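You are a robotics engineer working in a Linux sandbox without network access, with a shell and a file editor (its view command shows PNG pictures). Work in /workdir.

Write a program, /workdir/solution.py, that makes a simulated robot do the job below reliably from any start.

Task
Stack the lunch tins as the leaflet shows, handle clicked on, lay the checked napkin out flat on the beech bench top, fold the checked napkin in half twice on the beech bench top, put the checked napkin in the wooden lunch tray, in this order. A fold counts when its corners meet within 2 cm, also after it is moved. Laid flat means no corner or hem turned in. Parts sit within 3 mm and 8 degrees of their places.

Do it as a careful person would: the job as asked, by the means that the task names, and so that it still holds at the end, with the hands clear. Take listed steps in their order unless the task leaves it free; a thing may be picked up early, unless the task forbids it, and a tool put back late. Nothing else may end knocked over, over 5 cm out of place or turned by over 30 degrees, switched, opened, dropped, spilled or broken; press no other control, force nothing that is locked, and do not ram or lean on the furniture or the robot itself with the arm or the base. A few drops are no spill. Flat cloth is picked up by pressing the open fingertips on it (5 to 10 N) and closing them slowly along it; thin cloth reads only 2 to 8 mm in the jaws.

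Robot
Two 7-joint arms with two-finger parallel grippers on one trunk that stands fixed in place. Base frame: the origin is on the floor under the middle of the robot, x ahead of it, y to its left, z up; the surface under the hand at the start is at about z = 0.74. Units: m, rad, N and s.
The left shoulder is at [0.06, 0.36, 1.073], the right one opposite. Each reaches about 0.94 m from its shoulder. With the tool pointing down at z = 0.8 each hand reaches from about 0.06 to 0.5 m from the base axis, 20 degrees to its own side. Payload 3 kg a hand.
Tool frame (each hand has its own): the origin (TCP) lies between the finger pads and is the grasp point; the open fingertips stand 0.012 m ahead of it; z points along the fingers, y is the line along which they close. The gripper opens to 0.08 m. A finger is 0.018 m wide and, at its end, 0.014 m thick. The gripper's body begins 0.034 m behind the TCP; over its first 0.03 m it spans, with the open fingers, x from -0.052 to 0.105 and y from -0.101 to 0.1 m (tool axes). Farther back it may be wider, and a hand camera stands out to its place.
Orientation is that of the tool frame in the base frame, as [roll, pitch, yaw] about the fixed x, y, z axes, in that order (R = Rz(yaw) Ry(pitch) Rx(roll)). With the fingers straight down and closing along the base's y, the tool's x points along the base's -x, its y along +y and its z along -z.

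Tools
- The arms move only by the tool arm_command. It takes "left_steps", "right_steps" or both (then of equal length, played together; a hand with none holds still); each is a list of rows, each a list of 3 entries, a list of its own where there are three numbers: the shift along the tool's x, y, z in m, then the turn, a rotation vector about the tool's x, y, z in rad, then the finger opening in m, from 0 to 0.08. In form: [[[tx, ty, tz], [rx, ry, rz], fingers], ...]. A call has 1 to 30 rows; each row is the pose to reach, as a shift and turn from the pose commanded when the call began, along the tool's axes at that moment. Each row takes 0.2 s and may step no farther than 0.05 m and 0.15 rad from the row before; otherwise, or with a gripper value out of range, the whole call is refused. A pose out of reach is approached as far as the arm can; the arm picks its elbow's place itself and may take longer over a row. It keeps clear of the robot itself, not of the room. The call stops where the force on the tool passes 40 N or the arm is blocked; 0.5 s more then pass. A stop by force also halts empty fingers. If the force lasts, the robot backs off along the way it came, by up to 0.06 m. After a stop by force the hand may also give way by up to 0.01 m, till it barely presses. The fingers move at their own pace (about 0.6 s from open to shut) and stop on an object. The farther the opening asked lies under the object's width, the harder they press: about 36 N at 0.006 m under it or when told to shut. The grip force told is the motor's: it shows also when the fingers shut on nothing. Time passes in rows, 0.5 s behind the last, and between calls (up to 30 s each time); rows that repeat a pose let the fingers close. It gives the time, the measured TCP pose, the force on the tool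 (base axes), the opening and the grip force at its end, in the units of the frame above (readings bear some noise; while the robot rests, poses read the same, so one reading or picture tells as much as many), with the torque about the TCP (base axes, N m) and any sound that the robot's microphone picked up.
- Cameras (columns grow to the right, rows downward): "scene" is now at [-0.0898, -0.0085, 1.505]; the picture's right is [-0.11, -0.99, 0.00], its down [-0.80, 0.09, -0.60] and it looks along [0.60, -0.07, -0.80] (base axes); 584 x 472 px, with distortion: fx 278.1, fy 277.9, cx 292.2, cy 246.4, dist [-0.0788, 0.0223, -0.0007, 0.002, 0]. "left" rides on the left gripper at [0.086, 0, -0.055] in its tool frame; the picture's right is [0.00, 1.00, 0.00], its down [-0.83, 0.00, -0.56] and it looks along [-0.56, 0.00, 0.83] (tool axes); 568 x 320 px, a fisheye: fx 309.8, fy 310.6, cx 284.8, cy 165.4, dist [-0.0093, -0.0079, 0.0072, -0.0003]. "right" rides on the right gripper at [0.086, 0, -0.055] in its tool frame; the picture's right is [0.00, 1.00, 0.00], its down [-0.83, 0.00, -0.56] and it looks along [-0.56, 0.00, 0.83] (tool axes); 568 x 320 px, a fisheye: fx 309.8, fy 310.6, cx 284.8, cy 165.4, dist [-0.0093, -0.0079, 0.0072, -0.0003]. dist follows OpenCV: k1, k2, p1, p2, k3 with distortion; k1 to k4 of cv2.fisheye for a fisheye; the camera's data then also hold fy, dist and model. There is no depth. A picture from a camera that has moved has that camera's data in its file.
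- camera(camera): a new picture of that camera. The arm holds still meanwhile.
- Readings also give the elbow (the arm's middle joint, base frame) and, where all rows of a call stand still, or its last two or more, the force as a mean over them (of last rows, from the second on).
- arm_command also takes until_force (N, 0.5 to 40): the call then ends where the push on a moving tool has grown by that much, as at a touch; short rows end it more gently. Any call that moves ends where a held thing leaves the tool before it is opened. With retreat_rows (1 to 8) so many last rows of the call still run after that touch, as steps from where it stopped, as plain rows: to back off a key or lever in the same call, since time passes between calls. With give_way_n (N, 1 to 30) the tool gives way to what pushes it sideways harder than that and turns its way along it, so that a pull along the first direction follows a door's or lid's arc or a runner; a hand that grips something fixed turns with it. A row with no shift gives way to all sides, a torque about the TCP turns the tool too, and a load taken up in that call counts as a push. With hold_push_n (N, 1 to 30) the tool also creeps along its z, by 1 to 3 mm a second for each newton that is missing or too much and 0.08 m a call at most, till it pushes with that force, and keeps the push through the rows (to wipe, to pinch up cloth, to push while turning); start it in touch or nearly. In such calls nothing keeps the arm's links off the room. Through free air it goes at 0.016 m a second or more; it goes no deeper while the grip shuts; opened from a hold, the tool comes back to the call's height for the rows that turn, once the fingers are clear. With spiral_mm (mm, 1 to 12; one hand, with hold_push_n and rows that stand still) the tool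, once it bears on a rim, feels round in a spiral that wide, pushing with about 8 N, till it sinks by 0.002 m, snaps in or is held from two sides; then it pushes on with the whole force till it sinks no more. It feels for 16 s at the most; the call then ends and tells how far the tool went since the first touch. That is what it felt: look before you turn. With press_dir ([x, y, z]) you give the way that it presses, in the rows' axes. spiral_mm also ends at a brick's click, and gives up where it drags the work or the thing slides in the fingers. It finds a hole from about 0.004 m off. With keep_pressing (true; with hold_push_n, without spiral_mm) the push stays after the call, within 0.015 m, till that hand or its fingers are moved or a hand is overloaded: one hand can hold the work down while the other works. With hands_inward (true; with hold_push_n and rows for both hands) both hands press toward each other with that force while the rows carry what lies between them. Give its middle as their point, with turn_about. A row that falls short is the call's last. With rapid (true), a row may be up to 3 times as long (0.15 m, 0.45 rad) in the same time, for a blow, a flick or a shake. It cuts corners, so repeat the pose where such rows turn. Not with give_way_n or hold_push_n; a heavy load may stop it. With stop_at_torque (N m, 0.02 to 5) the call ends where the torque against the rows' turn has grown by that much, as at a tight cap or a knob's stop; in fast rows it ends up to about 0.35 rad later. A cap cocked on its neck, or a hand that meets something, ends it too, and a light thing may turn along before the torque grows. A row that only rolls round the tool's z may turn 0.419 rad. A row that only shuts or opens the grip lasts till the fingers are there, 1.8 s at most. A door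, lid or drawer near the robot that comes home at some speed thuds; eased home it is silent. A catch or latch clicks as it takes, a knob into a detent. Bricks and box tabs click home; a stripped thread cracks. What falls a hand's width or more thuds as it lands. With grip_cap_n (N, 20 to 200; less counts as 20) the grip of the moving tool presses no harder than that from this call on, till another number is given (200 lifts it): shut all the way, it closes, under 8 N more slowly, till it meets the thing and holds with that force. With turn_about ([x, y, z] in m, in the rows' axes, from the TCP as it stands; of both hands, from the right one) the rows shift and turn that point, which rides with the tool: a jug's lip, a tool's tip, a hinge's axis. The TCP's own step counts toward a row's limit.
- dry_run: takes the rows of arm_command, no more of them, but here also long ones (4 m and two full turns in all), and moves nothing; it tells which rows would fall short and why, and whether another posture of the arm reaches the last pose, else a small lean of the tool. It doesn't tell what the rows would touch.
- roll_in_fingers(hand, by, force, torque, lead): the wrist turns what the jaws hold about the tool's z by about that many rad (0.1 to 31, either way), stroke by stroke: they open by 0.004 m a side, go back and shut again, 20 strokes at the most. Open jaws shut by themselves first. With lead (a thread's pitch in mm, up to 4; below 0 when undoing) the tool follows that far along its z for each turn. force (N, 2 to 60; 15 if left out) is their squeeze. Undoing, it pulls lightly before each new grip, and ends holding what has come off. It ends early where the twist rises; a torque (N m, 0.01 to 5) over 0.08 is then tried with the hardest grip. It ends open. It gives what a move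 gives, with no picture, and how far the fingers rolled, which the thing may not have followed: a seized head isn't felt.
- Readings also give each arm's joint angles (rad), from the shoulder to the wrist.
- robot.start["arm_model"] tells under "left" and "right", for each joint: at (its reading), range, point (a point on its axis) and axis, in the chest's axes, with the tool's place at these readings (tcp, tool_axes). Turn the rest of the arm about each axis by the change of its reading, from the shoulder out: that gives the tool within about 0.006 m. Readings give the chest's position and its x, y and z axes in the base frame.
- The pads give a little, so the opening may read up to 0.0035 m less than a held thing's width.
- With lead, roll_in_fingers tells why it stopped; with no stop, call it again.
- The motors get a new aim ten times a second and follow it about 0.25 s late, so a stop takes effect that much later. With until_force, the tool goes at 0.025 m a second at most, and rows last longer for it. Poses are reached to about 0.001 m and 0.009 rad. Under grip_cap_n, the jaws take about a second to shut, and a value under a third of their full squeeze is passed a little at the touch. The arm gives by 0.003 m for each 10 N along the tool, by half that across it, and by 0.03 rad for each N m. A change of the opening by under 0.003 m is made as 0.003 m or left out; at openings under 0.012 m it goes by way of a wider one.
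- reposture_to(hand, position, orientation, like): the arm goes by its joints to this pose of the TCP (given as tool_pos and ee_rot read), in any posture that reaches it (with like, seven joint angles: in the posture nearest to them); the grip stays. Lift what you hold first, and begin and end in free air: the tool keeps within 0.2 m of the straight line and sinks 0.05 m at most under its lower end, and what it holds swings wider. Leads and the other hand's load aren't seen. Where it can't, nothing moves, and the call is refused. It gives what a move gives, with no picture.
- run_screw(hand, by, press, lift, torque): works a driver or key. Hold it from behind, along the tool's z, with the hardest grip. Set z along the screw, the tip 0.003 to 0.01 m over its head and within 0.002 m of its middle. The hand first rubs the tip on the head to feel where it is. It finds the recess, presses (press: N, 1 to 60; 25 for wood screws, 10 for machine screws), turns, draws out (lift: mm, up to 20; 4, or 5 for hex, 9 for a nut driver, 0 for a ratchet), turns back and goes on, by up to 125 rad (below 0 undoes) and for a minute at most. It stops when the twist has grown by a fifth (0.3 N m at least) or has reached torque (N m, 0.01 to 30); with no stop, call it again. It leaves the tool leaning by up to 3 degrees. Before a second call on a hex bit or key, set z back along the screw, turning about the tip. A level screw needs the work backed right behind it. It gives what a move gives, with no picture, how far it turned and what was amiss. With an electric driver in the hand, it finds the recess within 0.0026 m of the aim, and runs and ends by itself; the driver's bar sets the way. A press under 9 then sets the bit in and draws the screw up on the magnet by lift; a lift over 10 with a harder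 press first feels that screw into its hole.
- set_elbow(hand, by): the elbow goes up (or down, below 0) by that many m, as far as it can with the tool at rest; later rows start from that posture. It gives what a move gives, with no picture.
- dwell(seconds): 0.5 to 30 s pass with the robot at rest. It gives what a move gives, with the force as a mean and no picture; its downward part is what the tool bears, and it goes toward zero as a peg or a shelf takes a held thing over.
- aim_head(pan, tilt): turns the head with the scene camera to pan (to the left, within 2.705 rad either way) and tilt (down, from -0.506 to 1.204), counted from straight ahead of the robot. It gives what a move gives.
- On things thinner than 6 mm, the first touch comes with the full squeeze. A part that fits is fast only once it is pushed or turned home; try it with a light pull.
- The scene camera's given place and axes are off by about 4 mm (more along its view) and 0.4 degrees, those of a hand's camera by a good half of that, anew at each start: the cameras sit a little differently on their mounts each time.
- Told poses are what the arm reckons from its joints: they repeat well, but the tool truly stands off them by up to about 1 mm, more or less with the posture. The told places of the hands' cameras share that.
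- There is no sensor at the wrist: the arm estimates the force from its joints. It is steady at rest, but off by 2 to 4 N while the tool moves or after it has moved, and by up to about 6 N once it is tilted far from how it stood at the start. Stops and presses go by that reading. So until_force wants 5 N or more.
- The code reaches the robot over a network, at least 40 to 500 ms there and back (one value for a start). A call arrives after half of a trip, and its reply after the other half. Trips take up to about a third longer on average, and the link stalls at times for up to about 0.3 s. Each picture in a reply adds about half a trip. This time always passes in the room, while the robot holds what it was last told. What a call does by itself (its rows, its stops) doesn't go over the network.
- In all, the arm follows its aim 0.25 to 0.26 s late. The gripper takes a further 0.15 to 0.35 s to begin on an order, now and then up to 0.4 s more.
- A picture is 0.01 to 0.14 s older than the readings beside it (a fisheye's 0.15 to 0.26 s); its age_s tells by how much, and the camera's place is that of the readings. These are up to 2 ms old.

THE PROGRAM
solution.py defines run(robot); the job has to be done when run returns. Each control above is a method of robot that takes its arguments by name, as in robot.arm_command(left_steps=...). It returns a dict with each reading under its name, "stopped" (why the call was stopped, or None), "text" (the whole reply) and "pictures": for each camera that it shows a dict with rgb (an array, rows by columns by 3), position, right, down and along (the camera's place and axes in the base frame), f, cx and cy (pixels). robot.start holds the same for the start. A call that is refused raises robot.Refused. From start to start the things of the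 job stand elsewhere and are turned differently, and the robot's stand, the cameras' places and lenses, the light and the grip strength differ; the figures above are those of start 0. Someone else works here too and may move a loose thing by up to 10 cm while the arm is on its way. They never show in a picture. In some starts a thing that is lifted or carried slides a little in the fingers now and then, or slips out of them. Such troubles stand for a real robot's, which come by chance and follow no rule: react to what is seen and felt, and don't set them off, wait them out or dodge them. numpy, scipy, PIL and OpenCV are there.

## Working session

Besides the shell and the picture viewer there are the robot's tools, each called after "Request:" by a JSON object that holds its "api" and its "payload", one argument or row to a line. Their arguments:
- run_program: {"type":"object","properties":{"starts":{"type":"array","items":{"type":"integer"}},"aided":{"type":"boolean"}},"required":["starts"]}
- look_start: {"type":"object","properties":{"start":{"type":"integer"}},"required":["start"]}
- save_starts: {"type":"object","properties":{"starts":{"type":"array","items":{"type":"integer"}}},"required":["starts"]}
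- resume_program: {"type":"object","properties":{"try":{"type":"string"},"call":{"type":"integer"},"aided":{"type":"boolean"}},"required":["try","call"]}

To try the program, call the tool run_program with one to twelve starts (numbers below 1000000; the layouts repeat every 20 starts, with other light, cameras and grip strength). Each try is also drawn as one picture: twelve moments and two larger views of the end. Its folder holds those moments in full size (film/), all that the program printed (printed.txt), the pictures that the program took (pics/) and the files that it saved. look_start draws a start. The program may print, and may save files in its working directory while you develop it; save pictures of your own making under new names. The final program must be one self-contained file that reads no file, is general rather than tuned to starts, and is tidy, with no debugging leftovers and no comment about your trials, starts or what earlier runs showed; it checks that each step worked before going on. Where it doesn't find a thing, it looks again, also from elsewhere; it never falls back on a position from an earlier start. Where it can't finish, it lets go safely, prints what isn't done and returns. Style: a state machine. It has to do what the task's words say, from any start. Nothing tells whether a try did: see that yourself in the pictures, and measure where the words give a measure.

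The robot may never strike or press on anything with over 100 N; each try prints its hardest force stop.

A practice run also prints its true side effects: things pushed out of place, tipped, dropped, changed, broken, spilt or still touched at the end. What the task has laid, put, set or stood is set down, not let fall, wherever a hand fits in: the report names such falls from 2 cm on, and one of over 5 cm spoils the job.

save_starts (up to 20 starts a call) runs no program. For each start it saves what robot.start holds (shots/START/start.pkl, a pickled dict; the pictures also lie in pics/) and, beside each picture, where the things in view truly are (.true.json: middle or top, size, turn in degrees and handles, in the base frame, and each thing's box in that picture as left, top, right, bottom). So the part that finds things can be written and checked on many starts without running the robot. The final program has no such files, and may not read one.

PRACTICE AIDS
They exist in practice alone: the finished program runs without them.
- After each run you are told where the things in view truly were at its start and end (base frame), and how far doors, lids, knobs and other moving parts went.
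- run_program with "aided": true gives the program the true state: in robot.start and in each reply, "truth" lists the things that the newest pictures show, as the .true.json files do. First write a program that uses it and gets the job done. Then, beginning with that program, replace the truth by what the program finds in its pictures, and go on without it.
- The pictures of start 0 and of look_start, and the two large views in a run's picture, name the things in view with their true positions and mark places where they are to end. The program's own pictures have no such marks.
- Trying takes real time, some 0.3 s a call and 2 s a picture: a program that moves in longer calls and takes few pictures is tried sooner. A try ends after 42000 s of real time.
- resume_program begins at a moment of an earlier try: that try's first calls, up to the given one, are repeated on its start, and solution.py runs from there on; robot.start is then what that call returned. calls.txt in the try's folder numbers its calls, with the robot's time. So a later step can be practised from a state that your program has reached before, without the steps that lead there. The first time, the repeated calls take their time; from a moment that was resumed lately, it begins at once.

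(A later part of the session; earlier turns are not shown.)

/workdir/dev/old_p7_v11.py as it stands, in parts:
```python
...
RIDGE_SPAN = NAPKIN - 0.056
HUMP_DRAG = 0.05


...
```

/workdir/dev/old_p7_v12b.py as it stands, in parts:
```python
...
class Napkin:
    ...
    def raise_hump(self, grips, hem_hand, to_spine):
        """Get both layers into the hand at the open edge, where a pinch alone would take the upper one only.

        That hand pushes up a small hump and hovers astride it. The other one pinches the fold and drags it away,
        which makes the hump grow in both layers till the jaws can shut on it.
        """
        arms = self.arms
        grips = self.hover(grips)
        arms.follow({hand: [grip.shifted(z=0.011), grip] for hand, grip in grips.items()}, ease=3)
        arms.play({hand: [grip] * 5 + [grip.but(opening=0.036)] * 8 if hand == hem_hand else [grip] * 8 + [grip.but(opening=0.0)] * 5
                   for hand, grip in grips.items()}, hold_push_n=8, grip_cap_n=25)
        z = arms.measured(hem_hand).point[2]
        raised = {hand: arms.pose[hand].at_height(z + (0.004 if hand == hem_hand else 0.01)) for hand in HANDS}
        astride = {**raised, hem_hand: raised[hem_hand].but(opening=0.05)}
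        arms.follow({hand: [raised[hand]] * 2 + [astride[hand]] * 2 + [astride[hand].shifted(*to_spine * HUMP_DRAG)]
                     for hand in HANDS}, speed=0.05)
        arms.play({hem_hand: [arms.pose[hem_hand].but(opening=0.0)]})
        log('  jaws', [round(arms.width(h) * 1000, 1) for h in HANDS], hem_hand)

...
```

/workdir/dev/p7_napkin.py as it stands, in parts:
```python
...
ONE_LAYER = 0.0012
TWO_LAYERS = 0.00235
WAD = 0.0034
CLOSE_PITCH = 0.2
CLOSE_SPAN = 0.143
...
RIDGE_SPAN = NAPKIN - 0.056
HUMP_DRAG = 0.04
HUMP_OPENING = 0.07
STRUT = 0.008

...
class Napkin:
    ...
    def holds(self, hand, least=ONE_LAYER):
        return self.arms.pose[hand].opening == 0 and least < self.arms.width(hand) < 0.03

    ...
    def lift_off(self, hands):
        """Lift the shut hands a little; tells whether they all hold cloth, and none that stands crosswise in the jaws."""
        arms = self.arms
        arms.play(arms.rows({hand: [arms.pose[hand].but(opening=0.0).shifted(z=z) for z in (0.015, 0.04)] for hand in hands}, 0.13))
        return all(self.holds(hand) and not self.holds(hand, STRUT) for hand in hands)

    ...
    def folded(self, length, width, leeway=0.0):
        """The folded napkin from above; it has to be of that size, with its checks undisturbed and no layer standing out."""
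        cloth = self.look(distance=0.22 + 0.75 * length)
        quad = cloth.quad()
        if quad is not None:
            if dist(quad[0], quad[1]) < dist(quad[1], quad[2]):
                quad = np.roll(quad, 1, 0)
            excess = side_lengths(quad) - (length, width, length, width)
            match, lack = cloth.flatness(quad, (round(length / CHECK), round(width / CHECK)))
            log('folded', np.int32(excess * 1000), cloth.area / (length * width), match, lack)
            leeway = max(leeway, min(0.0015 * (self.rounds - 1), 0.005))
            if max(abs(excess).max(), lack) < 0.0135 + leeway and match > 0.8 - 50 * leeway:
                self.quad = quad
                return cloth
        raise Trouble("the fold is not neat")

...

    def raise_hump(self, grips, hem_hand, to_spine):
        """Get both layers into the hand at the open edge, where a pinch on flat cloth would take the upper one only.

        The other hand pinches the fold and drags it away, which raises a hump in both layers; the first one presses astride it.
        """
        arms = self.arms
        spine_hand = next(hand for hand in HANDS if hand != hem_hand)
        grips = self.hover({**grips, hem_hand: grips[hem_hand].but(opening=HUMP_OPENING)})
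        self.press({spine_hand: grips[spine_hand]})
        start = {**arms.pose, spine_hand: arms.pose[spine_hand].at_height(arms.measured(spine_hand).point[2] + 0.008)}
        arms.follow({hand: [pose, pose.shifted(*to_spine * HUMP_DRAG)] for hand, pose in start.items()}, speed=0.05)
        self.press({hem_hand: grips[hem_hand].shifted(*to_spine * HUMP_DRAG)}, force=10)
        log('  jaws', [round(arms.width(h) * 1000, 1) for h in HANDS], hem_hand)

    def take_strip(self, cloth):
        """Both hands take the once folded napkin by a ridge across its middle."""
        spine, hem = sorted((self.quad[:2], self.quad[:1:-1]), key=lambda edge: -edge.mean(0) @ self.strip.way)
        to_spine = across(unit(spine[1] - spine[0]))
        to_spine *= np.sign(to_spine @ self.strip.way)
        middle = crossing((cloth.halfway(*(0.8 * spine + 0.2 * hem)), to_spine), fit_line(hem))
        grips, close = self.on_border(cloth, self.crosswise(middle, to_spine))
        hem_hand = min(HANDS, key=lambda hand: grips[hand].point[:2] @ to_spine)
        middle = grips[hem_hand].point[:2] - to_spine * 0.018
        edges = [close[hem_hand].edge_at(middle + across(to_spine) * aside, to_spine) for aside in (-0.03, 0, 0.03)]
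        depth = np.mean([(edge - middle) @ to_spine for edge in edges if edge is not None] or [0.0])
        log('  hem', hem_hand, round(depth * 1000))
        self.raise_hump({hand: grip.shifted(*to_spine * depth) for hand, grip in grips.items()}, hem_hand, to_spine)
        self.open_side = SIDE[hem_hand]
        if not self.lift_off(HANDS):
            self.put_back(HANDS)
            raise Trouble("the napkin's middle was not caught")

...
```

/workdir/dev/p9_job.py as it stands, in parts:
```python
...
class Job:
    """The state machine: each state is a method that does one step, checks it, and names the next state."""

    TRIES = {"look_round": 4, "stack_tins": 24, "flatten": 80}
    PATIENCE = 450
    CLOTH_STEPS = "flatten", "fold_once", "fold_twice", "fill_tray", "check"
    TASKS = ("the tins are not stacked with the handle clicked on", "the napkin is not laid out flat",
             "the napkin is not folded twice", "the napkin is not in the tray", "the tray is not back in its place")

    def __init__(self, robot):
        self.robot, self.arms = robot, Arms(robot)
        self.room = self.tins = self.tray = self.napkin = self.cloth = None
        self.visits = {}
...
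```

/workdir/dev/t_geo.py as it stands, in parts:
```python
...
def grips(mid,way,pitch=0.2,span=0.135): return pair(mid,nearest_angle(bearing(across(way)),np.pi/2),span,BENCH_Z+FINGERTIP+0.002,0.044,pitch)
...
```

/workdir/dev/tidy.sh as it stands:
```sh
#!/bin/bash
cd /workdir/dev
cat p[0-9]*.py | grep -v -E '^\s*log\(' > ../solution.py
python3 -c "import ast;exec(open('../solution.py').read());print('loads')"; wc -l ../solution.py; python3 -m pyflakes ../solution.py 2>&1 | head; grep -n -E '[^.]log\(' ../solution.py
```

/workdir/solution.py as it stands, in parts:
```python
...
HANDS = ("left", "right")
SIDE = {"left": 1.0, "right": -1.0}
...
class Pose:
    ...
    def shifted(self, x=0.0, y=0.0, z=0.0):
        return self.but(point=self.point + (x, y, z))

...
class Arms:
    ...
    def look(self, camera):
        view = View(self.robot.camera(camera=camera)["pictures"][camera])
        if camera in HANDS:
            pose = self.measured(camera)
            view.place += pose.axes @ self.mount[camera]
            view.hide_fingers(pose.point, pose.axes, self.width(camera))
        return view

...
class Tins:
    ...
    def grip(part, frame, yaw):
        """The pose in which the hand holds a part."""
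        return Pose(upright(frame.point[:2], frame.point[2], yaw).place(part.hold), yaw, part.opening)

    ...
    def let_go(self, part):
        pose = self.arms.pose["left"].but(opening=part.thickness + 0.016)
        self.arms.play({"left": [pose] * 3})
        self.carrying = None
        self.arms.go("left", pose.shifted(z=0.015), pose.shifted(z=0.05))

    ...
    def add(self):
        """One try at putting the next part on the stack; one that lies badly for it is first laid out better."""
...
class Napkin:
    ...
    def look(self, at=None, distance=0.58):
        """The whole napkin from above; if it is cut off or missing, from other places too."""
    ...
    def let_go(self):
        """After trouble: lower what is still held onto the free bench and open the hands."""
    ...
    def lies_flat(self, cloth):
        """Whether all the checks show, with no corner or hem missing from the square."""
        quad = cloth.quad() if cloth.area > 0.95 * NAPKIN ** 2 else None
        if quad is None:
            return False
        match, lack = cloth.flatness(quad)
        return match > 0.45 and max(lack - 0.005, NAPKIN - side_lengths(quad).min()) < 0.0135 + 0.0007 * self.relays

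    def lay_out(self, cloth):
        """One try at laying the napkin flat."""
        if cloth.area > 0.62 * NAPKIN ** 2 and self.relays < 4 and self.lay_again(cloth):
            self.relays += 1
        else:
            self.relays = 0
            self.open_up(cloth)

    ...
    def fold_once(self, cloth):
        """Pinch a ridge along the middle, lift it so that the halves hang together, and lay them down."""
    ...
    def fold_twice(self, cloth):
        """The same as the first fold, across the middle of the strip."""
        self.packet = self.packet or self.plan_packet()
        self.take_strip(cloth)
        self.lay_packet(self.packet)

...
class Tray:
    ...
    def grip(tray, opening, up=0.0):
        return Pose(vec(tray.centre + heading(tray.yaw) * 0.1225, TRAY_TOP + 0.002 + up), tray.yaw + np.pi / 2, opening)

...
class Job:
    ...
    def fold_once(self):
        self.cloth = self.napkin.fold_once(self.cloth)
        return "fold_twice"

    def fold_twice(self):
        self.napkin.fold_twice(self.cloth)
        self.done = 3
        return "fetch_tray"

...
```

```bash
cd /workdir; sed -n 76,260p dev/p7_napkin.py; cat dev/t_mock.py | head -70
```

```text
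    """Lays the napkin out, folds it and puts it in the tray."""

    def __init__(self, arms, room):
        self.arms, self.room = arms, room
        board_edge = room.board.rim()[:, 1].min()
        self.site = vec(max(0.565, room.near + 0.24), min(board_edge - 0.25, room.right + 0.52))
        self.last_seen = self.site
        self.rest = {hand: Pose(vec(0.45, self.site[1] + 0.45 * SIDE[hand], 1.1), -0.5 * SIDE[hand]) for hand in HANDS}
        self.dazzled = False
        self.trail_start = vec(max(0.42, room.near + 0.11), self.site[1] + 0.17)
        self.trail_way = unit(self.site + (0.08, -0.33) - self.trail_start)
        self.quad = self.strip = self.packet = self.open_side = self.open_corner = None
        self.rounds = self.relays = 0
        self.berth = self.plan_berth()

    # ------------------------------------------------------------ looking

    def glance(self, hand, at, half, cell=0.0012):
        return Cloth(Plan(self.arms.look(hand), at, half, self.room.level(at) + 0.002, cell))

    def overview(self, place, distance):
        """A picture from above a place; with the left camera where the right one has been dazzled."""
        slants = 0.1, 0.2, 0.0, 0.3, 0.4, -0.1, 0.5
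        views = [viewpoint(vec(place + (0.04 * distance, 0), BENCH_Z), distance, 0.0, slant) for slant in slants]
        eye, other = HANDS if self.dazzled and max(view.reach("left") for view in views) > 0 else HANDS[::-1]
        view = best(views, lambda pose: pose.reach(eye), 0.01)[0]
        self.arms.travel({eye: view, other: self.rest[other]}, self.room, leeway=0.2)
        for hand in HANDS:
            self.arms.unwind(hand)
        cloth = self.glance(eye, place, 0.55 * distance, distance / 400)
        if cloth.glare > 0.45 and not self.dazzled:
            self.dazzled = True
            return self.overview(place, distance)
        return cloth

    def look(self, at=None, distance=0.58):
        """The whole napkin from above; if it is cut off or missing, from other places too."""
        places = [self.last_seen if at is None else at, self.site, self.room.tray.centre, self.site + (-0.15, 0.15),
                  self.site + (0.15, 0.0)]
        for attempt in range(7):
            cloth = self.overview(places.pop(0), distance)
            if cloth.area and (not cloth.cut.any() or attempt >= 2):
                self.last_seen = cloth.middle
                return cloth
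            if cloth.area:
                places.insert(0, cloth.middle + (0.02 * attempt, 0))
            distance = min(distance * 1.25, 0.62)
            if not places:
                break
        raise Trouble("the napkin is not to be seen")

    def clear_left(self):
        """The left hand out of the right one's way."""
        if dist(self.arms.pose["left"].point, self.rest["left"].point) > 0.02:
            self.arms.travel({"left": self.rest["left"]}, self.room, leeway=0.2)

    def close_look(self, hand, corner):
        """A corner as the hand that hovers over it sees it, and the cloth round it."""
        cloth = self.glance(hand, corner.tip, 0.12, 0.0008)
        near = [k for k in cloth.corners if dist(k.tip, corner.tip) < 0.03]
        return min(near, key=lambda k: dist(k.tip, corner.tip), default=corner), cloth

    # ------------------------------------------------------------ taking and laying

    def holds(self, hand, least=ONE_LAYER):
        return self.arms.pose[hand].opening == 0 and least < self.arms.width(hand) < 0.03

    def press(self, grips, inward=None, force=8):
        """Set the open fingertips on the cloth and shut them; with inward, in small steps while the inner finger stays put."""
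        arms = self.arms
        arms.follow({hand: [grip.shifted(z=0.011), grip] for hand, grip in grips.items()}, ease=3)
        rows = {hand: [grip] * 5 + [grip.but(opening=0.0)] for hand, grip in grips.items()}
        if inward is not None:
            wide = next(iter(grips.values())).opening
            openings = wide * vec(0.8, 0.6, 0.4, 0.2, np.zeros(5))
            rows = {hand: [grip] * 4 + [grip.but(opening=opening).shifted(*inward * (wide - max(before, 0.003)) / 2)
                                        for opening, before in zip(openings, (wide, *openings))] for hand, grip in grips.items()}
        arms.play(rows, hold_push_n=force, grip_cap_n=25)
        if max(arms.width(hand) for hand in grips) > STRUT - 0.002:
            arms.play({hand: [arms.pose[hand].but(opening=0.0)] * 3 for hand in grips}, hold_push_n=force)

    def hover(self, grips):
        """Bring the open hands just over their grips; gives these at the height from which to press.

        Near its shoulder an arm is stiff, so it has to be in touch already.
        """
        def clearance(hand, grip):
            return np.interp(dist(grip.point[:2], SHOULDER[hand][:2]), (0.36, 0.46), (-0.0003, 0.0015)) + 0.009 * np.hypot(*grip.lean)

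        grips = {hand: grip.at_height(self.room.level(grip.point[:2]) + FINGERTIP + clearance(hand, grip)) for hand, grip in grips.items()}
        self.arms.travel({hand: grip.shifted(z=0.085) for hand, grip in grips.items()}, self.room)
        self.arms.follow({hand: [grip.shifted(z=0.03)] for hand, grip in grips.items()})
        return grips

    def lift_off(self, hands):
        """Lift the shut hands a little; tells whether they all hold cloth, and none that stands crosswise in the jaws."""
        arms = self.arms
        arms.play(arms.rows({hand: [arms.pose[hand].but(opening=0.0).shifted(z=z) for z in (0.015, 0.04)] for hand in hands}, 0.13))
        return all(self.holds(hand) and not self.holds(hand, STRUT) for hand in hands)

    def pinch(self, grips, inward=None, force=8):
        """Take cloth off the bench and lift it a little; across a long edge, one hand shuts after the other."""
        grips = self.hover(grips)
        if inward is not None and len(grips) == 2 and self.span() > HALF:
            self.press({"right": grips["right"]}, inward, force)
            slack = unit(grips["left"].point - grips["right"].point)[:2] * 0.004
            self.arms.play({"right": [self.arms.pose["right"].but(opening=0.0).shifted(*slack, 0.007)]})
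            self.press({"left": grips["left"]}, inward, force)
        else:
            self.press(grips, inward, force)
        return self.lift_off(list(grips))

    def hem_grip(self, hand, spot, inward, yaw, gather=GATHER, thickness=0.0012):
        """A grip across an edge: one finger just outside it on the bench, the other on the cloth."""
        opening = gather + 0.011
        roll = -thickness / (opening + 0.009) * across(inward)
        return Pose(vec(spot + inward * (gather - opening / 2), self.room.level(spot) + FINGERTIP),
                    nearest_angle(yaw, -SIDE[hand] * 1.2, 2 * np.pi), opening, roll)

    def tip_grip(self, hand, corner, side, upper=False):
        """A grip across one hem of a corner and the way it closes; for the upper layer alone, a leaned one beside it."""
        hem = corner.hem(side)
        inward = -side * across(hem)
        grip = self.hem_grip(hand, corner.tip + hem * 0.016, inward, bearing(hem))
        if upper:
            return Pose(grip.point + vec(hem * 0.006 + inward * 0.023, 0), grip.yaw, 0.036).pitched(CLOSE_PITCH), None
        return grip, inward

    def take_one_layer(self, hand, grip, inward):
        if self.pinch({hand: grip}, inward) and not self.holds(hand, WAD if inward is None else TWO_LAYERS):
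            return True
        self.put_back([hand])
        return False

    def edge_grips(self, left, right, cloths=None, deeper=0.0):
        """Grips of both hands across the edge between two corners, the way they close, and the side the edge faces."""
        edge, length = unit(right.tip - left.tip), dist(right.tip, left.tip)
        side = np.sign(across(edge) @ (left.inward + right.inward))
        inward = across(edge) * side
        span, pitch, *fold = (length - 0.032, 0.0) if length > 0.25 else (CLOSE_SPAN, CLOSE_PITCH, PACKET_GATHER + deeper, PACKET_ROLL)
        grips = {}
        for hand, pose in pair((left.tip + right.tip) / 2, bearing(-edge), span, 0).items():
            spot = cloths[hand].edge_at(pose.point[:2], inward) if cloths else None
            grips[hand] = self.hem_grip(hand, pose.point[:2] if spot is None else spot, inward, pose.yaw, *fold).pitched(pitch)
        return grips, inward, side

    def take_edge(self, left, right, least=ONE_LAYER, deeper=0.0):
        """Both hands take an edge after a close look at its ends; gives the side it faces, or 0 if they missed."""
        grips = self.edge_grips(left, right)[0]
        apart = 0.05 * (dist(left.tip, right.tip) < 0.25)
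        self.arms.travel({hand: grip.shifted(*-apart * heading(grip.yaw), 0.12) for hand, grip in grips.items()}, self.room)
        corners, cloths = zip(self.close_look("left", left), self.close_look("right", right))
        grips, inward, side = self.edge_grips(*corners, dict(zip(HANDS, cloths)), deeper)
        if self.pinch(grips, inward) and all(self.holds(hand, least) for hand in HANDS):
            return side
        self.put_back(HANDS)
        return 0

    def corner_grip(self, hand, corner, depth, opening):
        spot = corner.tip + corner.inward * depth
        return Pose(vec(spot, self.room.level(spot) + FINGERTIP), easy_yaw(hand, bearing(corner.inward)), opening)

    def release(self, hands, outward=(0.0, 0.0)):
        """Open the hands, with the inner fingers staying put, and lift them."""
        arms = self.arms
        start = {hand: arms.pose[hand] for hand in hands}
        arms.play({hand: [pose.but(opening=0.034).shifted(*np.multiply(outward, by)) for by in (0, 0.008, 0.015)]
                   for hand, pose in start.items()})
        arms.follow({hand: [arms.pose[hand].shifted(z=z) for z in (0.03, 0.09)] for hand in hands}, leeway=0.2)

    def put_back(self, hands):
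        """Set down what was only just lifted."""
        self.arms.follow({hand: [self.arms.pose[hand].shifted(z=-0.025)] for hand in hands}, ease=2)
        self.release(hands)

    def let_go(self):
        """After trouble: lower what is still held onto the free bench and open the hands."""
        arms = self.arms
        arms.pose = {hand: arms.measured(hand) for hand in HANDS}
        holding = [hand for hand in HANDS if self.holds(hand)]
        for hand in HANDS:
            if hand not in holding:
                pose = arms.pose[hand].but(opening=0.04)
                arms.go(hand, pose, pose.at_height(max(pose.point[2], 1.0)), self.rest[hand], leeway=1)
        if holding:
from tl import *
import tl,time
def log(*a): print(*[np.round(x,3).tolist() if isinstance(x,(np.ndarray,float)) else x for x in a]) if VERB else 0
tl.log=log; VERB=len(sys.argv)>2
class Robot:
    class Refused(Exception): pass
    def __init__(s,start): s.start=start; s.r=dict(start); s.t=0
    def arm_command(s,left_steps=None,right_steps=None,**k):
        for h,st in (('left',left_steps),('right',right_steps)):
            if not st: continue
            assert len(st)<=30
            p=np.array([[0,0,0]]+[q[0] for q in st]); R=Rotation.from_rotvec([[0,0,0]]+[q[1] for q in st])
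            assert np.linalg.norm(np.diff(p,axis=0),axis=1).max()<=0.0501,(h,np.linalg.norm(np.diff(p,axis=0),axis=1).max())
            assert (R[:-1].inv()*R[1:]).magnitude().max()<=0.1501; assert all(0<=q[2]<=0.08 for q in st)
            A=Rotation.from_euler('xyz',s.r[h+'_ee_rot']); s.r[h+'_tool_pos']=s.r[h+'_tool_pos']+A.apply(p[-1]); s.r[h+'_ee_rot']=(A*R[-1]).as_euler('xyz'); s.r[h+'_gripper_width']=max(st[-1][2],getattr(s,'w',0.002))
            n=len(st)
        assert not(left_steps and right_steps) or len(left_steps)==len(right_steps)
        s.t+=n*.2+.6; s.r.update(left_wrist_force=[0,0,0],right_wrist_force=[0,0,0],stopped=None,text='',t=s.t); return dict(s.r)
class FV:
    clear=None
    def __init__(s,st): s.st=st
    def sample(s,p,image=0):
        if image is None: return np.ones(p.shape[:2])
        c,a,L,W=s.st; u=(p[...,:2]-c)@heading(a)+L/2; v=(p[...,:2]-c)@across(heading(a))+W/2
        k=(u//CHECK%2+v//CHECK%2).astype(int); col=np.array([[235,232,228],[220,165,160],[170,30,35]])[k]
        return np.where(((u>0)&(u<L)&(v>0)&(v<W))[...,None],col,[215,175,115])
class N(Napkin):
    def spy(s,h): pass
    def glance(s,hand,at,half,cell=0.0012): return Cloth(Plan(FV(s.st),at,half,0.742,cell))
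    def draw_out(s,t):
        super().draw_out(t); s.st=(s.trail_start+s.trail_way*0.34,bearing(s.trail_way)+np.pi/4,.352,.352)
    def lay(s,lay,hands=HANDS):
        super().lay(lay,hands); L=lay.length
        s.st=(lay.middle,lay.angle,.352,.352) if L>.3 else (lay.middle+lay.way*.05,lay.angle+np.pi/4,.33,.33) if L>.2 else (lay.middle,lay.angle,.352,.176) if lay.span>.2 else (lay.middle,lay.angle,.176,.176)
for n in map(int,sys.argv[1].split(',')):
    st=pickle.load(open('../shots/%d/start.pkl'%n,'rb')); rb=Robot(st); arms=Arms(rb); t0=time.time()
    room=find_room(View(st['pictures']['scene'])); T={t['name']:t for t in __import__('json').load(open(glob.glob('../shots/%d/pics/*scene*.true.json'%n)[0]))['things']}
    c=T['green lunch carrier']; b=upright(c['centre'][:2],.752,np.radians(c['yaw']))
    room.posts=np.vstack([room.posts]+[vec(e[:2],.008,.914) for e in b.place(RODS)]+[vec(b.point[:2],.048,.917)])
    step_aside(arms); k=N(arms,room); room.tray=Tray(arms,room).parking; k.st=(k.site,.3,.15,.2)
    try:
        k.lay_out(k.look()); cl=k.look(); assert k.lies_flat(cl); a=rb.t; k.lay_again(cl); cl=k.look(); cl=k.fold_once(cl); rb.w=.003; k.fold_twice(cl); room.tray=k.berth; k.put_in_tray(); k.let_go()
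        print(n,'ok',round(a),round(rb.t),'cpu',round(time.time()-t0))
    except Trouble as e: import traceback; print(n,e,[f.name for f in traceback.extract_tb(e.__traceback__)])
```

```bash
cd /workdir/dev && python3 - <<'EOF'
import re
s=open('p7_napkin.py').read()
old=open('old_p7_v12b.py').read()
def block(t):
    a=t.index('    def raise_hump('); b=t.index('    def take_strip(')
    return a,b
a,b=block(s); c,d=block(old)
new=old[c:d]
new=new.replace("""till the jaws can shut on it.
""","""till the jaws can shut on it. Tells whether they read as thick as that.
""")
new=new.rstrip('\n')+"\n        return self.holds(hem_hand, FOUR_LAYERS - 0.0001 * (self.rounds - 1))\n\n"
s=s[:a]+new+s[b:]
def sub(x,y):
    global s
    assert s.count(x)==1,x
    s=s.replace(x,y)
sub("HUMP_DRAG = 0.04\nHUMP_OPENING = 0.07\n","HUMP_DRAG = 0.05\n")
sub("TWO_LAYERS = 0.00235\n","TWO_LAYERS = 0.00235\nFOUR_LAYERS = 0.00325\n")
sub("""        self.raise_hump({hand: grip.shifted(*to_spine * depth) for hand, grip in grips.items()}, hem_hand, to_spine)
        self.open_side = SIDE[hem_hand]
        if not self.lift_off(HANDS):
""","""        caught = self.raise_hump({hand: grip.shifted(*to_spine * depth) for hand, grip in grips.items()}, hem_hand, to_spine)
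        self.open_side = SIDE[hem_hand]
        if not (self.lift_off(HANDS) and caught):
""")
sub("min(0.0015 * (self.rounds - 1), 0.005)","min(0.0008 * (self.rounds - 1), 0.004)")
open('p7_napkin.py','w').write(s)
j=open('p9_job.py').read()
j=j.replace("PATIENCE = 450","PATIENCE = 2400")
open('p9_job.py','w').write(j)
m=open('t_mock.py').read().replace("rb.w=.003;","rb.w=.0036;")
open('t_mock.py','w').write(m)
EOF
./tidy.sh; diff sol_060.py ../solution.py; nproc; cat tl.py | head -20
for g in 0,1,2,3,4 5,6,7,8,9 10,11,12,13,14 15,16,17,18,19; do (OMP_NUM_THREADS=1 timeout 240 python3 t_mock.py $g > /tmp/mock_$g.txt 2>&1 &) ; done; sleep 100; cat /tmp/mock_*.txt
```

```text
loads
2079 ../solution.py
python3.13: No module named pyflakes
1260a1261
> FOUR_LAYERS = 0.00325
1270,1271c1271
< HUMP_DRAG = 0.04
< HUMP_OPENING = 0.07
---
> HUMP_DRAG = 0.05
1763c1763
<             leeway = max(leeway, min(0.0015 * (self.rounds - 1), 0.005))
---
>             leeway = max(leeway, min(0.0008 * (self.rounds - 1), 0.004))
1807c1807
<         """Get both layers into the hand at the open edge, where a pinch on flat cloth would take the upper one only.
---
>         """Get both layers into the hand at the open edge, where a pinch alone would take the upper one only.
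1809c1809,1810
<         The other hand pinches the fold and drags it away, which raises a hump in both layers; the first one presses astride it.
---
>         That hand pushes up a small hump and hovers astride it. The other one pinches the fold and drags it away,
>         which makes the hump grow in both layers till the jaws can shut on it. Tells whether they read as thick as that.
1812,1817c1813,1823
<         spine_hand = next(hand for hand in HANDS if hand != hem_hand)
<         grips = self.hover({**grips, hem_hand: grips[hem_hand].but(opening=HUMP_OPENING)})
<         self.press({spine_hand: grips[spine_hand]})
<         start = {**arms.pose, spine_hand: arms.pose[spine_hand].at_height(arms.measured(spine_hand).point[2] + 0.008)}
<         arms.follow({hand: [pose, pose.shifted(*to_spine * HUMP_DRAG)] for hand, pose in start.items()}, speed=0.05)
<         self.press({hem_hand: grips[hem_hand].shifted(*to_spine * HUMP_DRAG)}, force=10)
---
>         grips = self.hover(grips)
>         arms.follow({hand: [grip.shifted(z=0.011), grip] for hand, grip in grips.items()}, ease=3)
>         arms.play({hand: [grip] * 5 + [grip.but(opening=0.036)] * 8 if hand == hem_hand else [grip] * 8 + [grip.but(opening=0.0)] * 5
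>                    for hand, grip in grips.items()}, hold_push_n=8, grip_cap_n=25)
>         z = arms.measured(hem_hand).point[2]
>         raised = {hand: arms.pose[hand].at_height(z + (0.004 if hand == hem_hand else 0.01)) for hand in HANDS}
>         astride = {**raised, hem_hand: raised[hem_hand].but(opening=0.05)}
>         arms.follow({hand: [raised[hand]] * 2 + [astride[hand]] * 2 + [astride[hand].shifted(*to_spine * HUMP_DRAG)]
>                      for hand in HANDS}, speed=0.05)
>         arms.play({hem_hand: [arms.pose[hem_hand].but(opening=0.0)]})
>         return self.holds(hem_hand, FOUR_LAYERS - 0.0001 * (self.rounds - 1))
1830c1836
<         self.raise_hump({hand: grip.shifted(*to_spine * depth) for hand, grip in grips.items()}, hem_hand, to_spine)
---
>         caught = self.raise_hump({hand: grip.shifted(*to_spine * depth) for hand, grip in grips.items()}, hem_hand, to_spine)
1832c1838
<         if not self.lift_off(HANDS):
---
>         if not (self.lift_off(HANDS) and caught):
1959c1965
<     PATIENCE = 450
---
>     PATIENCE = 2400
2
import sys,pickle,glob,os
src=''.join(open('/workdir/dev/'+f).read() for f in sorted(os.listdir('/workdir/dev')) if f.startswith('p') and f[1].isdigit())
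def log(*a): print(np.round(a[-1],2),end=' ')
exec(compile(src,'parts','exec'))
def load(f):
    r=pickle.load(open(f,'rb')); cam,pic=next(iter(r['pictures'].items())); v=View(pic)
    if cam!='scene' and 'readings' in r:
        q=r['readings']; v.hide_fingers(np.array(q[cam+'_tool_pos']),Rotation.from_euler('xyz',q[cam+'_ee_rot']).as_matrix(),q[cam+'_gripper_width'])
    return v,r
_M={}
def loadc(f):
    v,r=load(f); h=next(iter(r['pictures'])); q=r['readings']
    if h=='scene': return v,r
    class P: point=np.array(q[h+'_tool_pos']); axes=Rotation.from_euler('xyz',q[h+'_ee_rot']).as_matrix()
    k=(os.path.dirname(f),h)
    if k not in _M:
        for g in sorted(glob.glob(k[0]+'/*.pkl'))[::-1]+[None]:
            if g is None: _M[k]=np.zeros(3); break
            w,s=load(g); u=s['readings']
            if h in s['pictures'] and u[h+'_gripper_width']>.0785:
0 ok 69 183 cpu 10
1 ok 70 184 cpu 8
2 ok 69 186 cpu 31
3 ok 69 183 cpu 8
4 ok 70 187 cpu 9
10 ok 70 180 cpu 17
11 ok 70 151 cpu 21
12 ok 69 181 cpu 11
13 ok 70 181 cpu 15
14 ok 69 183 cpu 5
15 ok 71 184 cpu 13
16 ok 69 185 cpu 18
17 ok 70 182 cpu 11
18 ok 70 187 cpu 37
19 ok 69 184 cpu 5
5 ok 69 186 cpu 14
6 ok 70 183 cpu 10
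7 ok 70 186 cpu 11
8 ok 69 185 cpu 13
9 ok 69 184 cpu 12
```

```bash
cd /workdir; python3 - <<'EOF'
import ast,re
src=open('solution.py').read(); t=ast.parse(src)
names=set()
for n in ast.walk(t):
    if isinstance(n,(ast.FunctionDef,ast.ClassDef)): names.add(n.name)
    if isinstance(n,(ast.Import,ast.ImportFrom)):
        for a in n.names: names.add((a.asname or a.name).split('.')[0])
for n in t.body:
    if isinstance(n,ast.Assign):
        for x in ast.walk(n.targets[0]):
            if isinstance(x,ast.Name): names.add(x.id)
print('unused:',[n for n in names if len(re.findall(r'\b'+n+r'\b',src))<2])
EOF
grep -n -E "open\(|pickle|truth|os\.|print\(|imwrite|\.save|#" solution.py | cut -c1-170; sed -n '/^class Napkin/,$p' solution.py | sed -n '185,395p'
```

```text
unused: []
27:# ---------------------------------------------------------------- geometry
168:# ---------------------------------------------------------------- pictures
280:# ---------------------------------------------------------------- the arms
413:# ---------------------------------------------------------------- the room
537:# ---------------------------------------------------------------- seeing the tins
755:# ---------------------------------------------------------------- stacking the tins
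796:    # ------------------------------------------------------------ looking
914:    # ------------------------------------------------------------ moving parts
1076:# ---------------------------------------------------------------- seeing the napkin
1257:# ---------------------------------------------------------------- handling the napkin
1311:    def footprint(self, width):
1345:    # ------------------------------------------------------------ looking
1392:    # ------------------------------------------------------------ taking and laying
1530:            gap = self.room.floor_gap(lay.footprint(width))
1576:    # ------------------------------------------------------------ laying it flat
1723:    # ------------------------------------------------------------ folding
1853:    # ------------------------------------------------------------ into the tray
1886:# ---------------------------------------------------------------- moving the tray
1959:# ---------------------------------------------------------------- the job
2070:                print(f"{state}: {str(trouble)[:70]}")
2075:        print("done" if self.done == len(self.TASKS) else "not done: " + "; ".join(self.TASKS[self.done:]))
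                arms.go(hand, pose, pose.at_height(max(pose.point[2], 1.0)), self.rest[hand], leeway=1)
        if holding:
            shift = self.site - np.mean([arms.pose[hand].point[:2] for hand in holding], 0)
            high = {hand: arms.pose[hand].at_height(max(arms.pose[hand].point[2], 1.0)) for hand in holding}
            low = {hand: pose.shifted(*shift) for hand, pose in high.items()}
            arms.follow({hand: [high[hand], low[hand], low[hand].at_height(0.8)] for hand in holding}, leeway=1)
            self.release(holding)
        self.last_seen = self.site

    def ease(self, lay):
        stations = lay.stations()
        between = [{hand: stations[1][hand].toward(stations[2][hand], share) for hand in HANDS} for share in (0.3, 0.6, 0.85)]
        return min(self.room.ease(poses) for poses in stations + between) + 0.005

    def plan_lay(self, wishes, width, leeway=0.3, step=0.02, then=lambda lay: 1):
        """The lay nearest to a wished one that suits both arms and what follows, with the cloth on the free bench."""
        def margin(lay):
            gap = self.room.floor_gap(lay.footprint(width))
            for test in (then, self.ease):
                gap = gap - 0.02 if gap < -0.02 else min(gap, test(lay))
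            return gap

        changes = product(np.arange(-4, 5) * step, np.arange(-4, 5) * step, np.arange(-2, 3) * leeway / 2)
        changes = sorted(changes, key=lambda c: np.hypot(c[0], c[1]) + 0.15 * abs(c[2]))
        lays = (replace(wish, middle=wish.middle + (x, y), angle=wish.angle + twist) for x, y, twist in changes for wish in wishes)
        return best(lays, margin)[0]

    def hoist(self, lay):
        """Lift the cloth in both hands till it hangs, and bring it to where the lay begins."""
        arms = self.arms
        first = lay.stations()[0]
        left, right = (arms.pose[hand].point for hand in HANDS)
        middle, span = (left + right) / 2, dist(left, right)
        angle = nearest_angle(bearing(left - right), np.pi / 2, 2 * np.pi)
        twists = vec(arms.pose["left"].yaw + np.pi, arms.pose["right"].yaw) - angle
        goal = (first["left"].point + first["right"].point) / 2
        top = max(goal[2] + 0.04, middle[2])
        route = [{hand: arms.pose[hand].at_height(middle[2] + min(0.14, top - middle[2])) for hand in HANDS}]
        for share in (0.25, 0.5, 0.75, 0.97):
            z, line = min(top, route[0]["left"].point[2] + 0.5 * share), angle + (lay.angle - angle) * share
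            poses = pair(middle[:2] + (goal - middle)[:2] * share, line, span + (lay.span - span) * share, z, 0.0, lay.pitch,
                         twists + (lay.twists - twists) * share)
            route.append({hand: pose.within_reach(hand, min(2.5 * span, 0.6), heading(line)) for hand, pose in poses.items()})
        self.draw(route + [first])

    def draw(self, stations, **options):
        self.arms.follow({hand: [poses[hand] for poses in stations] for hand in HANDS}, leeway=0.03, **options)
        if not all(self.holds(hand) for hand in HANDS):
            raise Trouble("the napkin slipped")

    def lay(self, lay, hands=HANDS):
        """Let the cloth hang, draw it down onto its place, and open the hands."""
        self.hoist(lay)
        self.draw(lay.stations()[1:], ease=3)
        self.release(hands, lay.way)
        self.last_seen = lay.middle

    def spread(self, side, span, twist=0.0):
        """Lay the napkin out from the two neighbouring corners in the hands."""
        angle = np.pi / 2 + np.clip(-0.1 - self.site[1], 0, 0.2)
        wish = Lay(self.site, angle, side, span, 0.325, extra=0.08, drop=0.014, twists=(0, twist))
        self.lay(self.plan_lay([wish], NAPKIN))

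    # ------------------------------------------------------------ laying it flat

    def suits(self, hand, grip):
        return self.room.ease({hand: grip}) > -0.01 and self.room.clearance(grip) > 0.002 and grip.point[0] > self.room.near + 0.03

    def take_first_corner(self, corners):
        """The right hand takes one of these corners, or else any part; gives how its yaw differs from the corner's middle line."""
        corners = [k for k in corners if self.suits("right", self.corner_grip("right", k, 0.02, 0.05))]
        folded, self.open_corner = self.open_corner is not None, None
        for corner, upper in product(corners[:2], (folded, True)):
            self.clear_left()
            self.arms.travel({"right": self.corner_grip("right", corner, 0.0, OPEN).shifted(z=0.15)}, self.room)
            corner, close = self.close_look("right", corner)
            grips = [(*self.tip_grip("right", corner, side, upper), side * np.pi / 4)
                     for side in close.sides(corner) if corner.grade > 0.3]
            grips.append((self.corner_grip("right", corner, 0.03, 0.055).pitched(CLOSE_PITCH * upper), None, 0.0))
            grip, inward, twist = next((entry for entry in grips if self.suits("right", entry[0])), (None,) * 3)
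            if grip and self.take_one_layer("right", grip, inward):
                return twist
        for yaw in (0.0, 0.8, 1.6):
            grip = Pose(vec(self.look().middle, BENCH_Z + FINGERTIP), yaw, 0.05).pitched(CLOSE_PITCH)
            self.clear_left()
            if self.suits("right", grip) and self.take_one_layer("right", grip, None):
                return 0.0
        raise Trouble("the napkin was not caught")

    def trail(self, twist, *steps):
        """The right hand carries the hanging napkin through places along and above the trail."""
        path = [Pose(vec(self.trail_start + self.trail_way * along, BENCH_Z + up), bearing(-self.trail_way) + twist, 0.0)
                for along, up in steps]
        self.arms.go("right", *(pose.within_reach("right") for pose in path), leeway=0.05)
        if not self.holds("right"):
            raise Trouble("the napkin slipped")

    def draw_out(self, twist):
        """Let the napkin hang from the right hand and draw it along the bench, so that its far corner comes last."""
        self.arms.go("right", self.arms.pose["right"].shifted(z=0.12), leeway=0.05)
        self.trail(twist, (0.08, 0.45), (0.0, 0.51), (0.07, 0.41), (0.25, 0.35), (0.46, 0.17), (0.53, 0.13))

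    def leave_on_trail(self, twist):
        """Set the drawn-out napkin down; gives the corners at its trailing end."""
        self.clear_left()
        self.trail(twist, (0.42, 0.05))
        self.release(["right"])
        cloth = self.look(self.trail_start + self.trail_way * 0.25, 0.5)
        end = (cloth.outline @ self.trail_way).min()
        return sorted((k for k in cloth.corners if k.tip @ self.trail_way < end + 0.04), key=lambda k: -k.grade)

    def take_far_end(self, least):
        """The left hand takes the trailing corner if that is far enough from the right one; gives its twist, or None."""
        way, held = self.trail_way, self.arms.pose["right"]
        near = self.trail_start + way * 0.14
        view = viewpoint(vec(near, BENCH_Z), 0.34, bearing(way), 0.45).within_reach("left")
        for attempt in range(3):
            self.arms.travel({"left": view}, self.room, leeway=0.1)
            cloth = self.glance("left", near, 0.24)
            if not len(cloth.outline):
                break
            tip = cloth.outline[np.argmin(cloth.outline @ way)]
            ends = [k for k in cloth.corners if (k.tip - tip) @ way < 0.025 and k.inward @ way > 0.5]
            end = max(ends, key=lambda k: k.grade, default=Corner(tip, way, np.pi / 2, 0))
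            scoop = self.corner_grip("left", end, 0.03 + 0.003 * attempt, 0.065)
            grips = [(*self.tip_grip("left", end, side), side * np.pi / 4)
                     for side in cloth.sides(end) if end.grade > 0.5 and not attempt] + [(scoop, None, 0.0)]
            (grip, inward, twist), ease = best(grips, lambda entry: self.room.ease({"left": entry[0], "right": held}), 0)
            if dist(scoop.point, held.point) < least or ease < -0.01:
                break
            if self.pinch({"left": grip}, inward):
                return twist
            self.release(["left"])
        return None

    def take_diagonal(self, cloth):
        """Get opposite corners into the hands; gives the twists of both."""
        corners = sorted(cloth.corners, key=lambda k: 1.5 * k.tip[1] - k.grade if self.open_corner is None else -k.tip @ self.open_corner)
        for least in (0.355, 0.355, 0.345, 0.3):
            twist = self.take_first_corner(corners)
            self.draw_out(twist)
            left_twist = self.take_far_end(least)
            if left_twist is not None:
                return left_twist, twist
            corners = self.leave_on_trail(twist)
        raise Trouble("no opposite corners were caught")

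    def take_apex(self, lay, doubled):
        """The left hand takes the upper point of the triangle; gives the side to which its hem faces."""
        near = lay.middle - lay.way * 0.1
        held = self.arms.pose["right"]
        view = viewpoint(vec(near, BENCH_Z), 0.3, bearing(held.point[:2] - near), 0.55).within_reach("left")
        for upper in (doubled, not doubled) * 2:
            self.arms.travel({"left": view}, self.room, leeway=0.1)
            corners = self.glance("left", near, 0.2).corners
            if not corners:
                break
            apex = max(corners, key=lambda k: 0.05 * k.grade - k.tip @ lay.way)
            side = max((-1, 1), key=lambda s: apex.hem(s) @ (held.point[:2] - apex.tip))
            grip, inward = self.tip_grip("left", apex, side, upper)
            grip, ease = best([grip, grip.pitched(0.1 if upper else CLOSE_PITCH)],
                              lambda g: self.room.ease({"left": g, "right": held}))
            if ease < -0.01:
                break
            if self.take_one_layer("left", grip, inward):
                return -side
        raise Trouble("no second corner was caught")

    def open_up(self, cloth):
        """From a heap by way of a triangle to two neighbouring corners."""
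        twists = self.take_diagonal(cloth)
        span = min(self.span() + 0.01, 0.435)
        wish = Lay(self.site + (0.006, 0), np.radians(80), -1, span, 0.245, CLOSE_PITCH, 0.04, 0.031, twists=twists)
        lay = self.plan_lay([wish], span - 0.05, 0.1)
        self.lay(lay, ["left"])
        side = self.take_apex(lay, abs(cloth.area / NAPKIN ** 2 - 0.5) < 0.08)
        self.spread(side, 0.31, twists[1] - side * np.pi / 4 if twists[1] else 0.0)

    def lay_again(self, cloth):
        """Lay the napkin anew from its neatest hem; tells whether one was within reach."""
        def margin(ends):
            grips = self.edge_grips(*ends)[0]
            left, right = (grips[hand].point[:2] for hand in HANDS)
            return min(self.room.ease(grips), left[1] - right[1] + 0.1, self.room.floor_gap(np.array([left, right])) - 0.02)

        for hem in cloth.hems():
            ends, ease = best((hem, hem[::-1]), margin, 1)
            if ease > -0.008:
                side = self.take_edge(*ends)
                if side:
                    self.spread(side, 0.316)
                return True
        return False

    def lies_flat(self, cloth):
        """Whether all the checks show, with no corner or hem missing from the square."""
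        quad = cloth.quad() if cloth.area > 0.95 * NAPKIN ** 2 else None
        if quad is None:
            return False
        match, lack = cloth.flatness(quad)
        return match > 0.45 and max(lack - 0.005, NAPKIN - side_lengths(quad).min()) < 0.0135 + 0.0007 * self.relays

    def lay_out(self, cloth):
        """One try at laying the napkin flat."""
        if cloth.area > 0.62 * NAPKIN ** 2 and self.relays < 4 and self.lay_again(cloth):
            self.relays += 1
        else:
            self.relays = 0
            self.open_up(cloth)

    # ------------------------------------------------------------ folding
```

```bash
cd /workdir/dev; sed -n '/def play/,/def rows/p' ../solution.py | head -45
python3 - <<'EOF'
m=open('t_mock.py').read()
a=m.index("        k.lay_out(k.look());"); b=m.index("        print(n,'ok'")
m=m[:a]+"""        k.lay_out(k.look()); cl=k.fold_once(k.look()); rb.w=.0028
        try: k.fold_twice(cl); print('thin catch ACCEPTED')
        except Trouble as e: print('thin catch:',e)
        rb.w=.002; k.let_go(); cl=k.look(); assert not k.lies_flat(cl); k.lay_out(cl); cl=k.look(); assert k.lies_flat(cl); cl=k.fold_once(cl); rb.w=.0036; k.fold_twice(cl); a=rb.t
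"""+m[b:]
open('t_mock_retry.py','w').write(m)
EOF
OMP_NUM_THREADS=1 timeout 150 python3 t_mock_retry.py 0,7,14
cd /tmp && python3 -c "
import importlib.util,sys
s=importlib.util.spec_from_file_location('solution','/workdir/solution.py'); m=importlib.util.module_from_spec(s); sys.modules['solution']=m; s.loader.exec_module(m); print('imports', callable(m.run))"
```

```text
    def play(self, rows, **options):
        """Send poses of 0.2 s each; returns why the robot stopped early, or None."""
        for first in range(0, len(next(iter(rows.values()))), 30):
            steps = {}
            for hand, poses in rows.items():
                origin, back = self.pose[hand].point, self.pose[hand].axes.T
                steps[hand + "_steps"] = [
                    [(back @ (p.point - origin)).tolist(), Rotation.from_matrix(back @ p.axes).as_rotvec().tolist(),
                     float(p.opening)] for p in poses[first:first + 30]]
            self.reading = self.robot.arm_command(**steps, **options)
            self.heard += self.reading["text"].partition("heard:")[2]
            stopped = self.reading["stopped"]
            for hand, poses in rows.items():
                self.keep_track(hand, poses[first:first + 30][-1], stopped, "hold_push_n" in options)
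            if stopped:
                return stopped
        return None

    def keep_track(self, hand, goal, stopped, pressing):
        """A press leaves the commanded pose deeper than the hand; it is estimated, and measured once the hand is free."""
        risen = goal.point[2] - self.pose[hand].point[2]
        self.pose[hand] = goal
        measured, fingers = self.measured(hand), goal.axes[:, 2]
        if stopped:
            self.pose[hand] = measured
        elif pressing:
            depth = (measured.point - goal.point - GIVE * self.force(hand)) @ fingers
            self.pose[hand] = goal.shifted(*depth * fingers)
        elif hand in self.pressed and risen > 0.02:
            self.pose[hand] = goal.but(point=measured.point)
            self.pressed.remove(hand)
        if pressing:
            self.pressed.add(hand)

    def rows(self, routes, speed):
thin catch: the napkin's middle was not caught
0 ok 235 235 cpu 4
thin catch: the napkin's middle was not caught
7 ok 237 237 cpu 6
thin catch: the napkin's middle was not caught
14 ok 236 236 cpu 5
imports True
```

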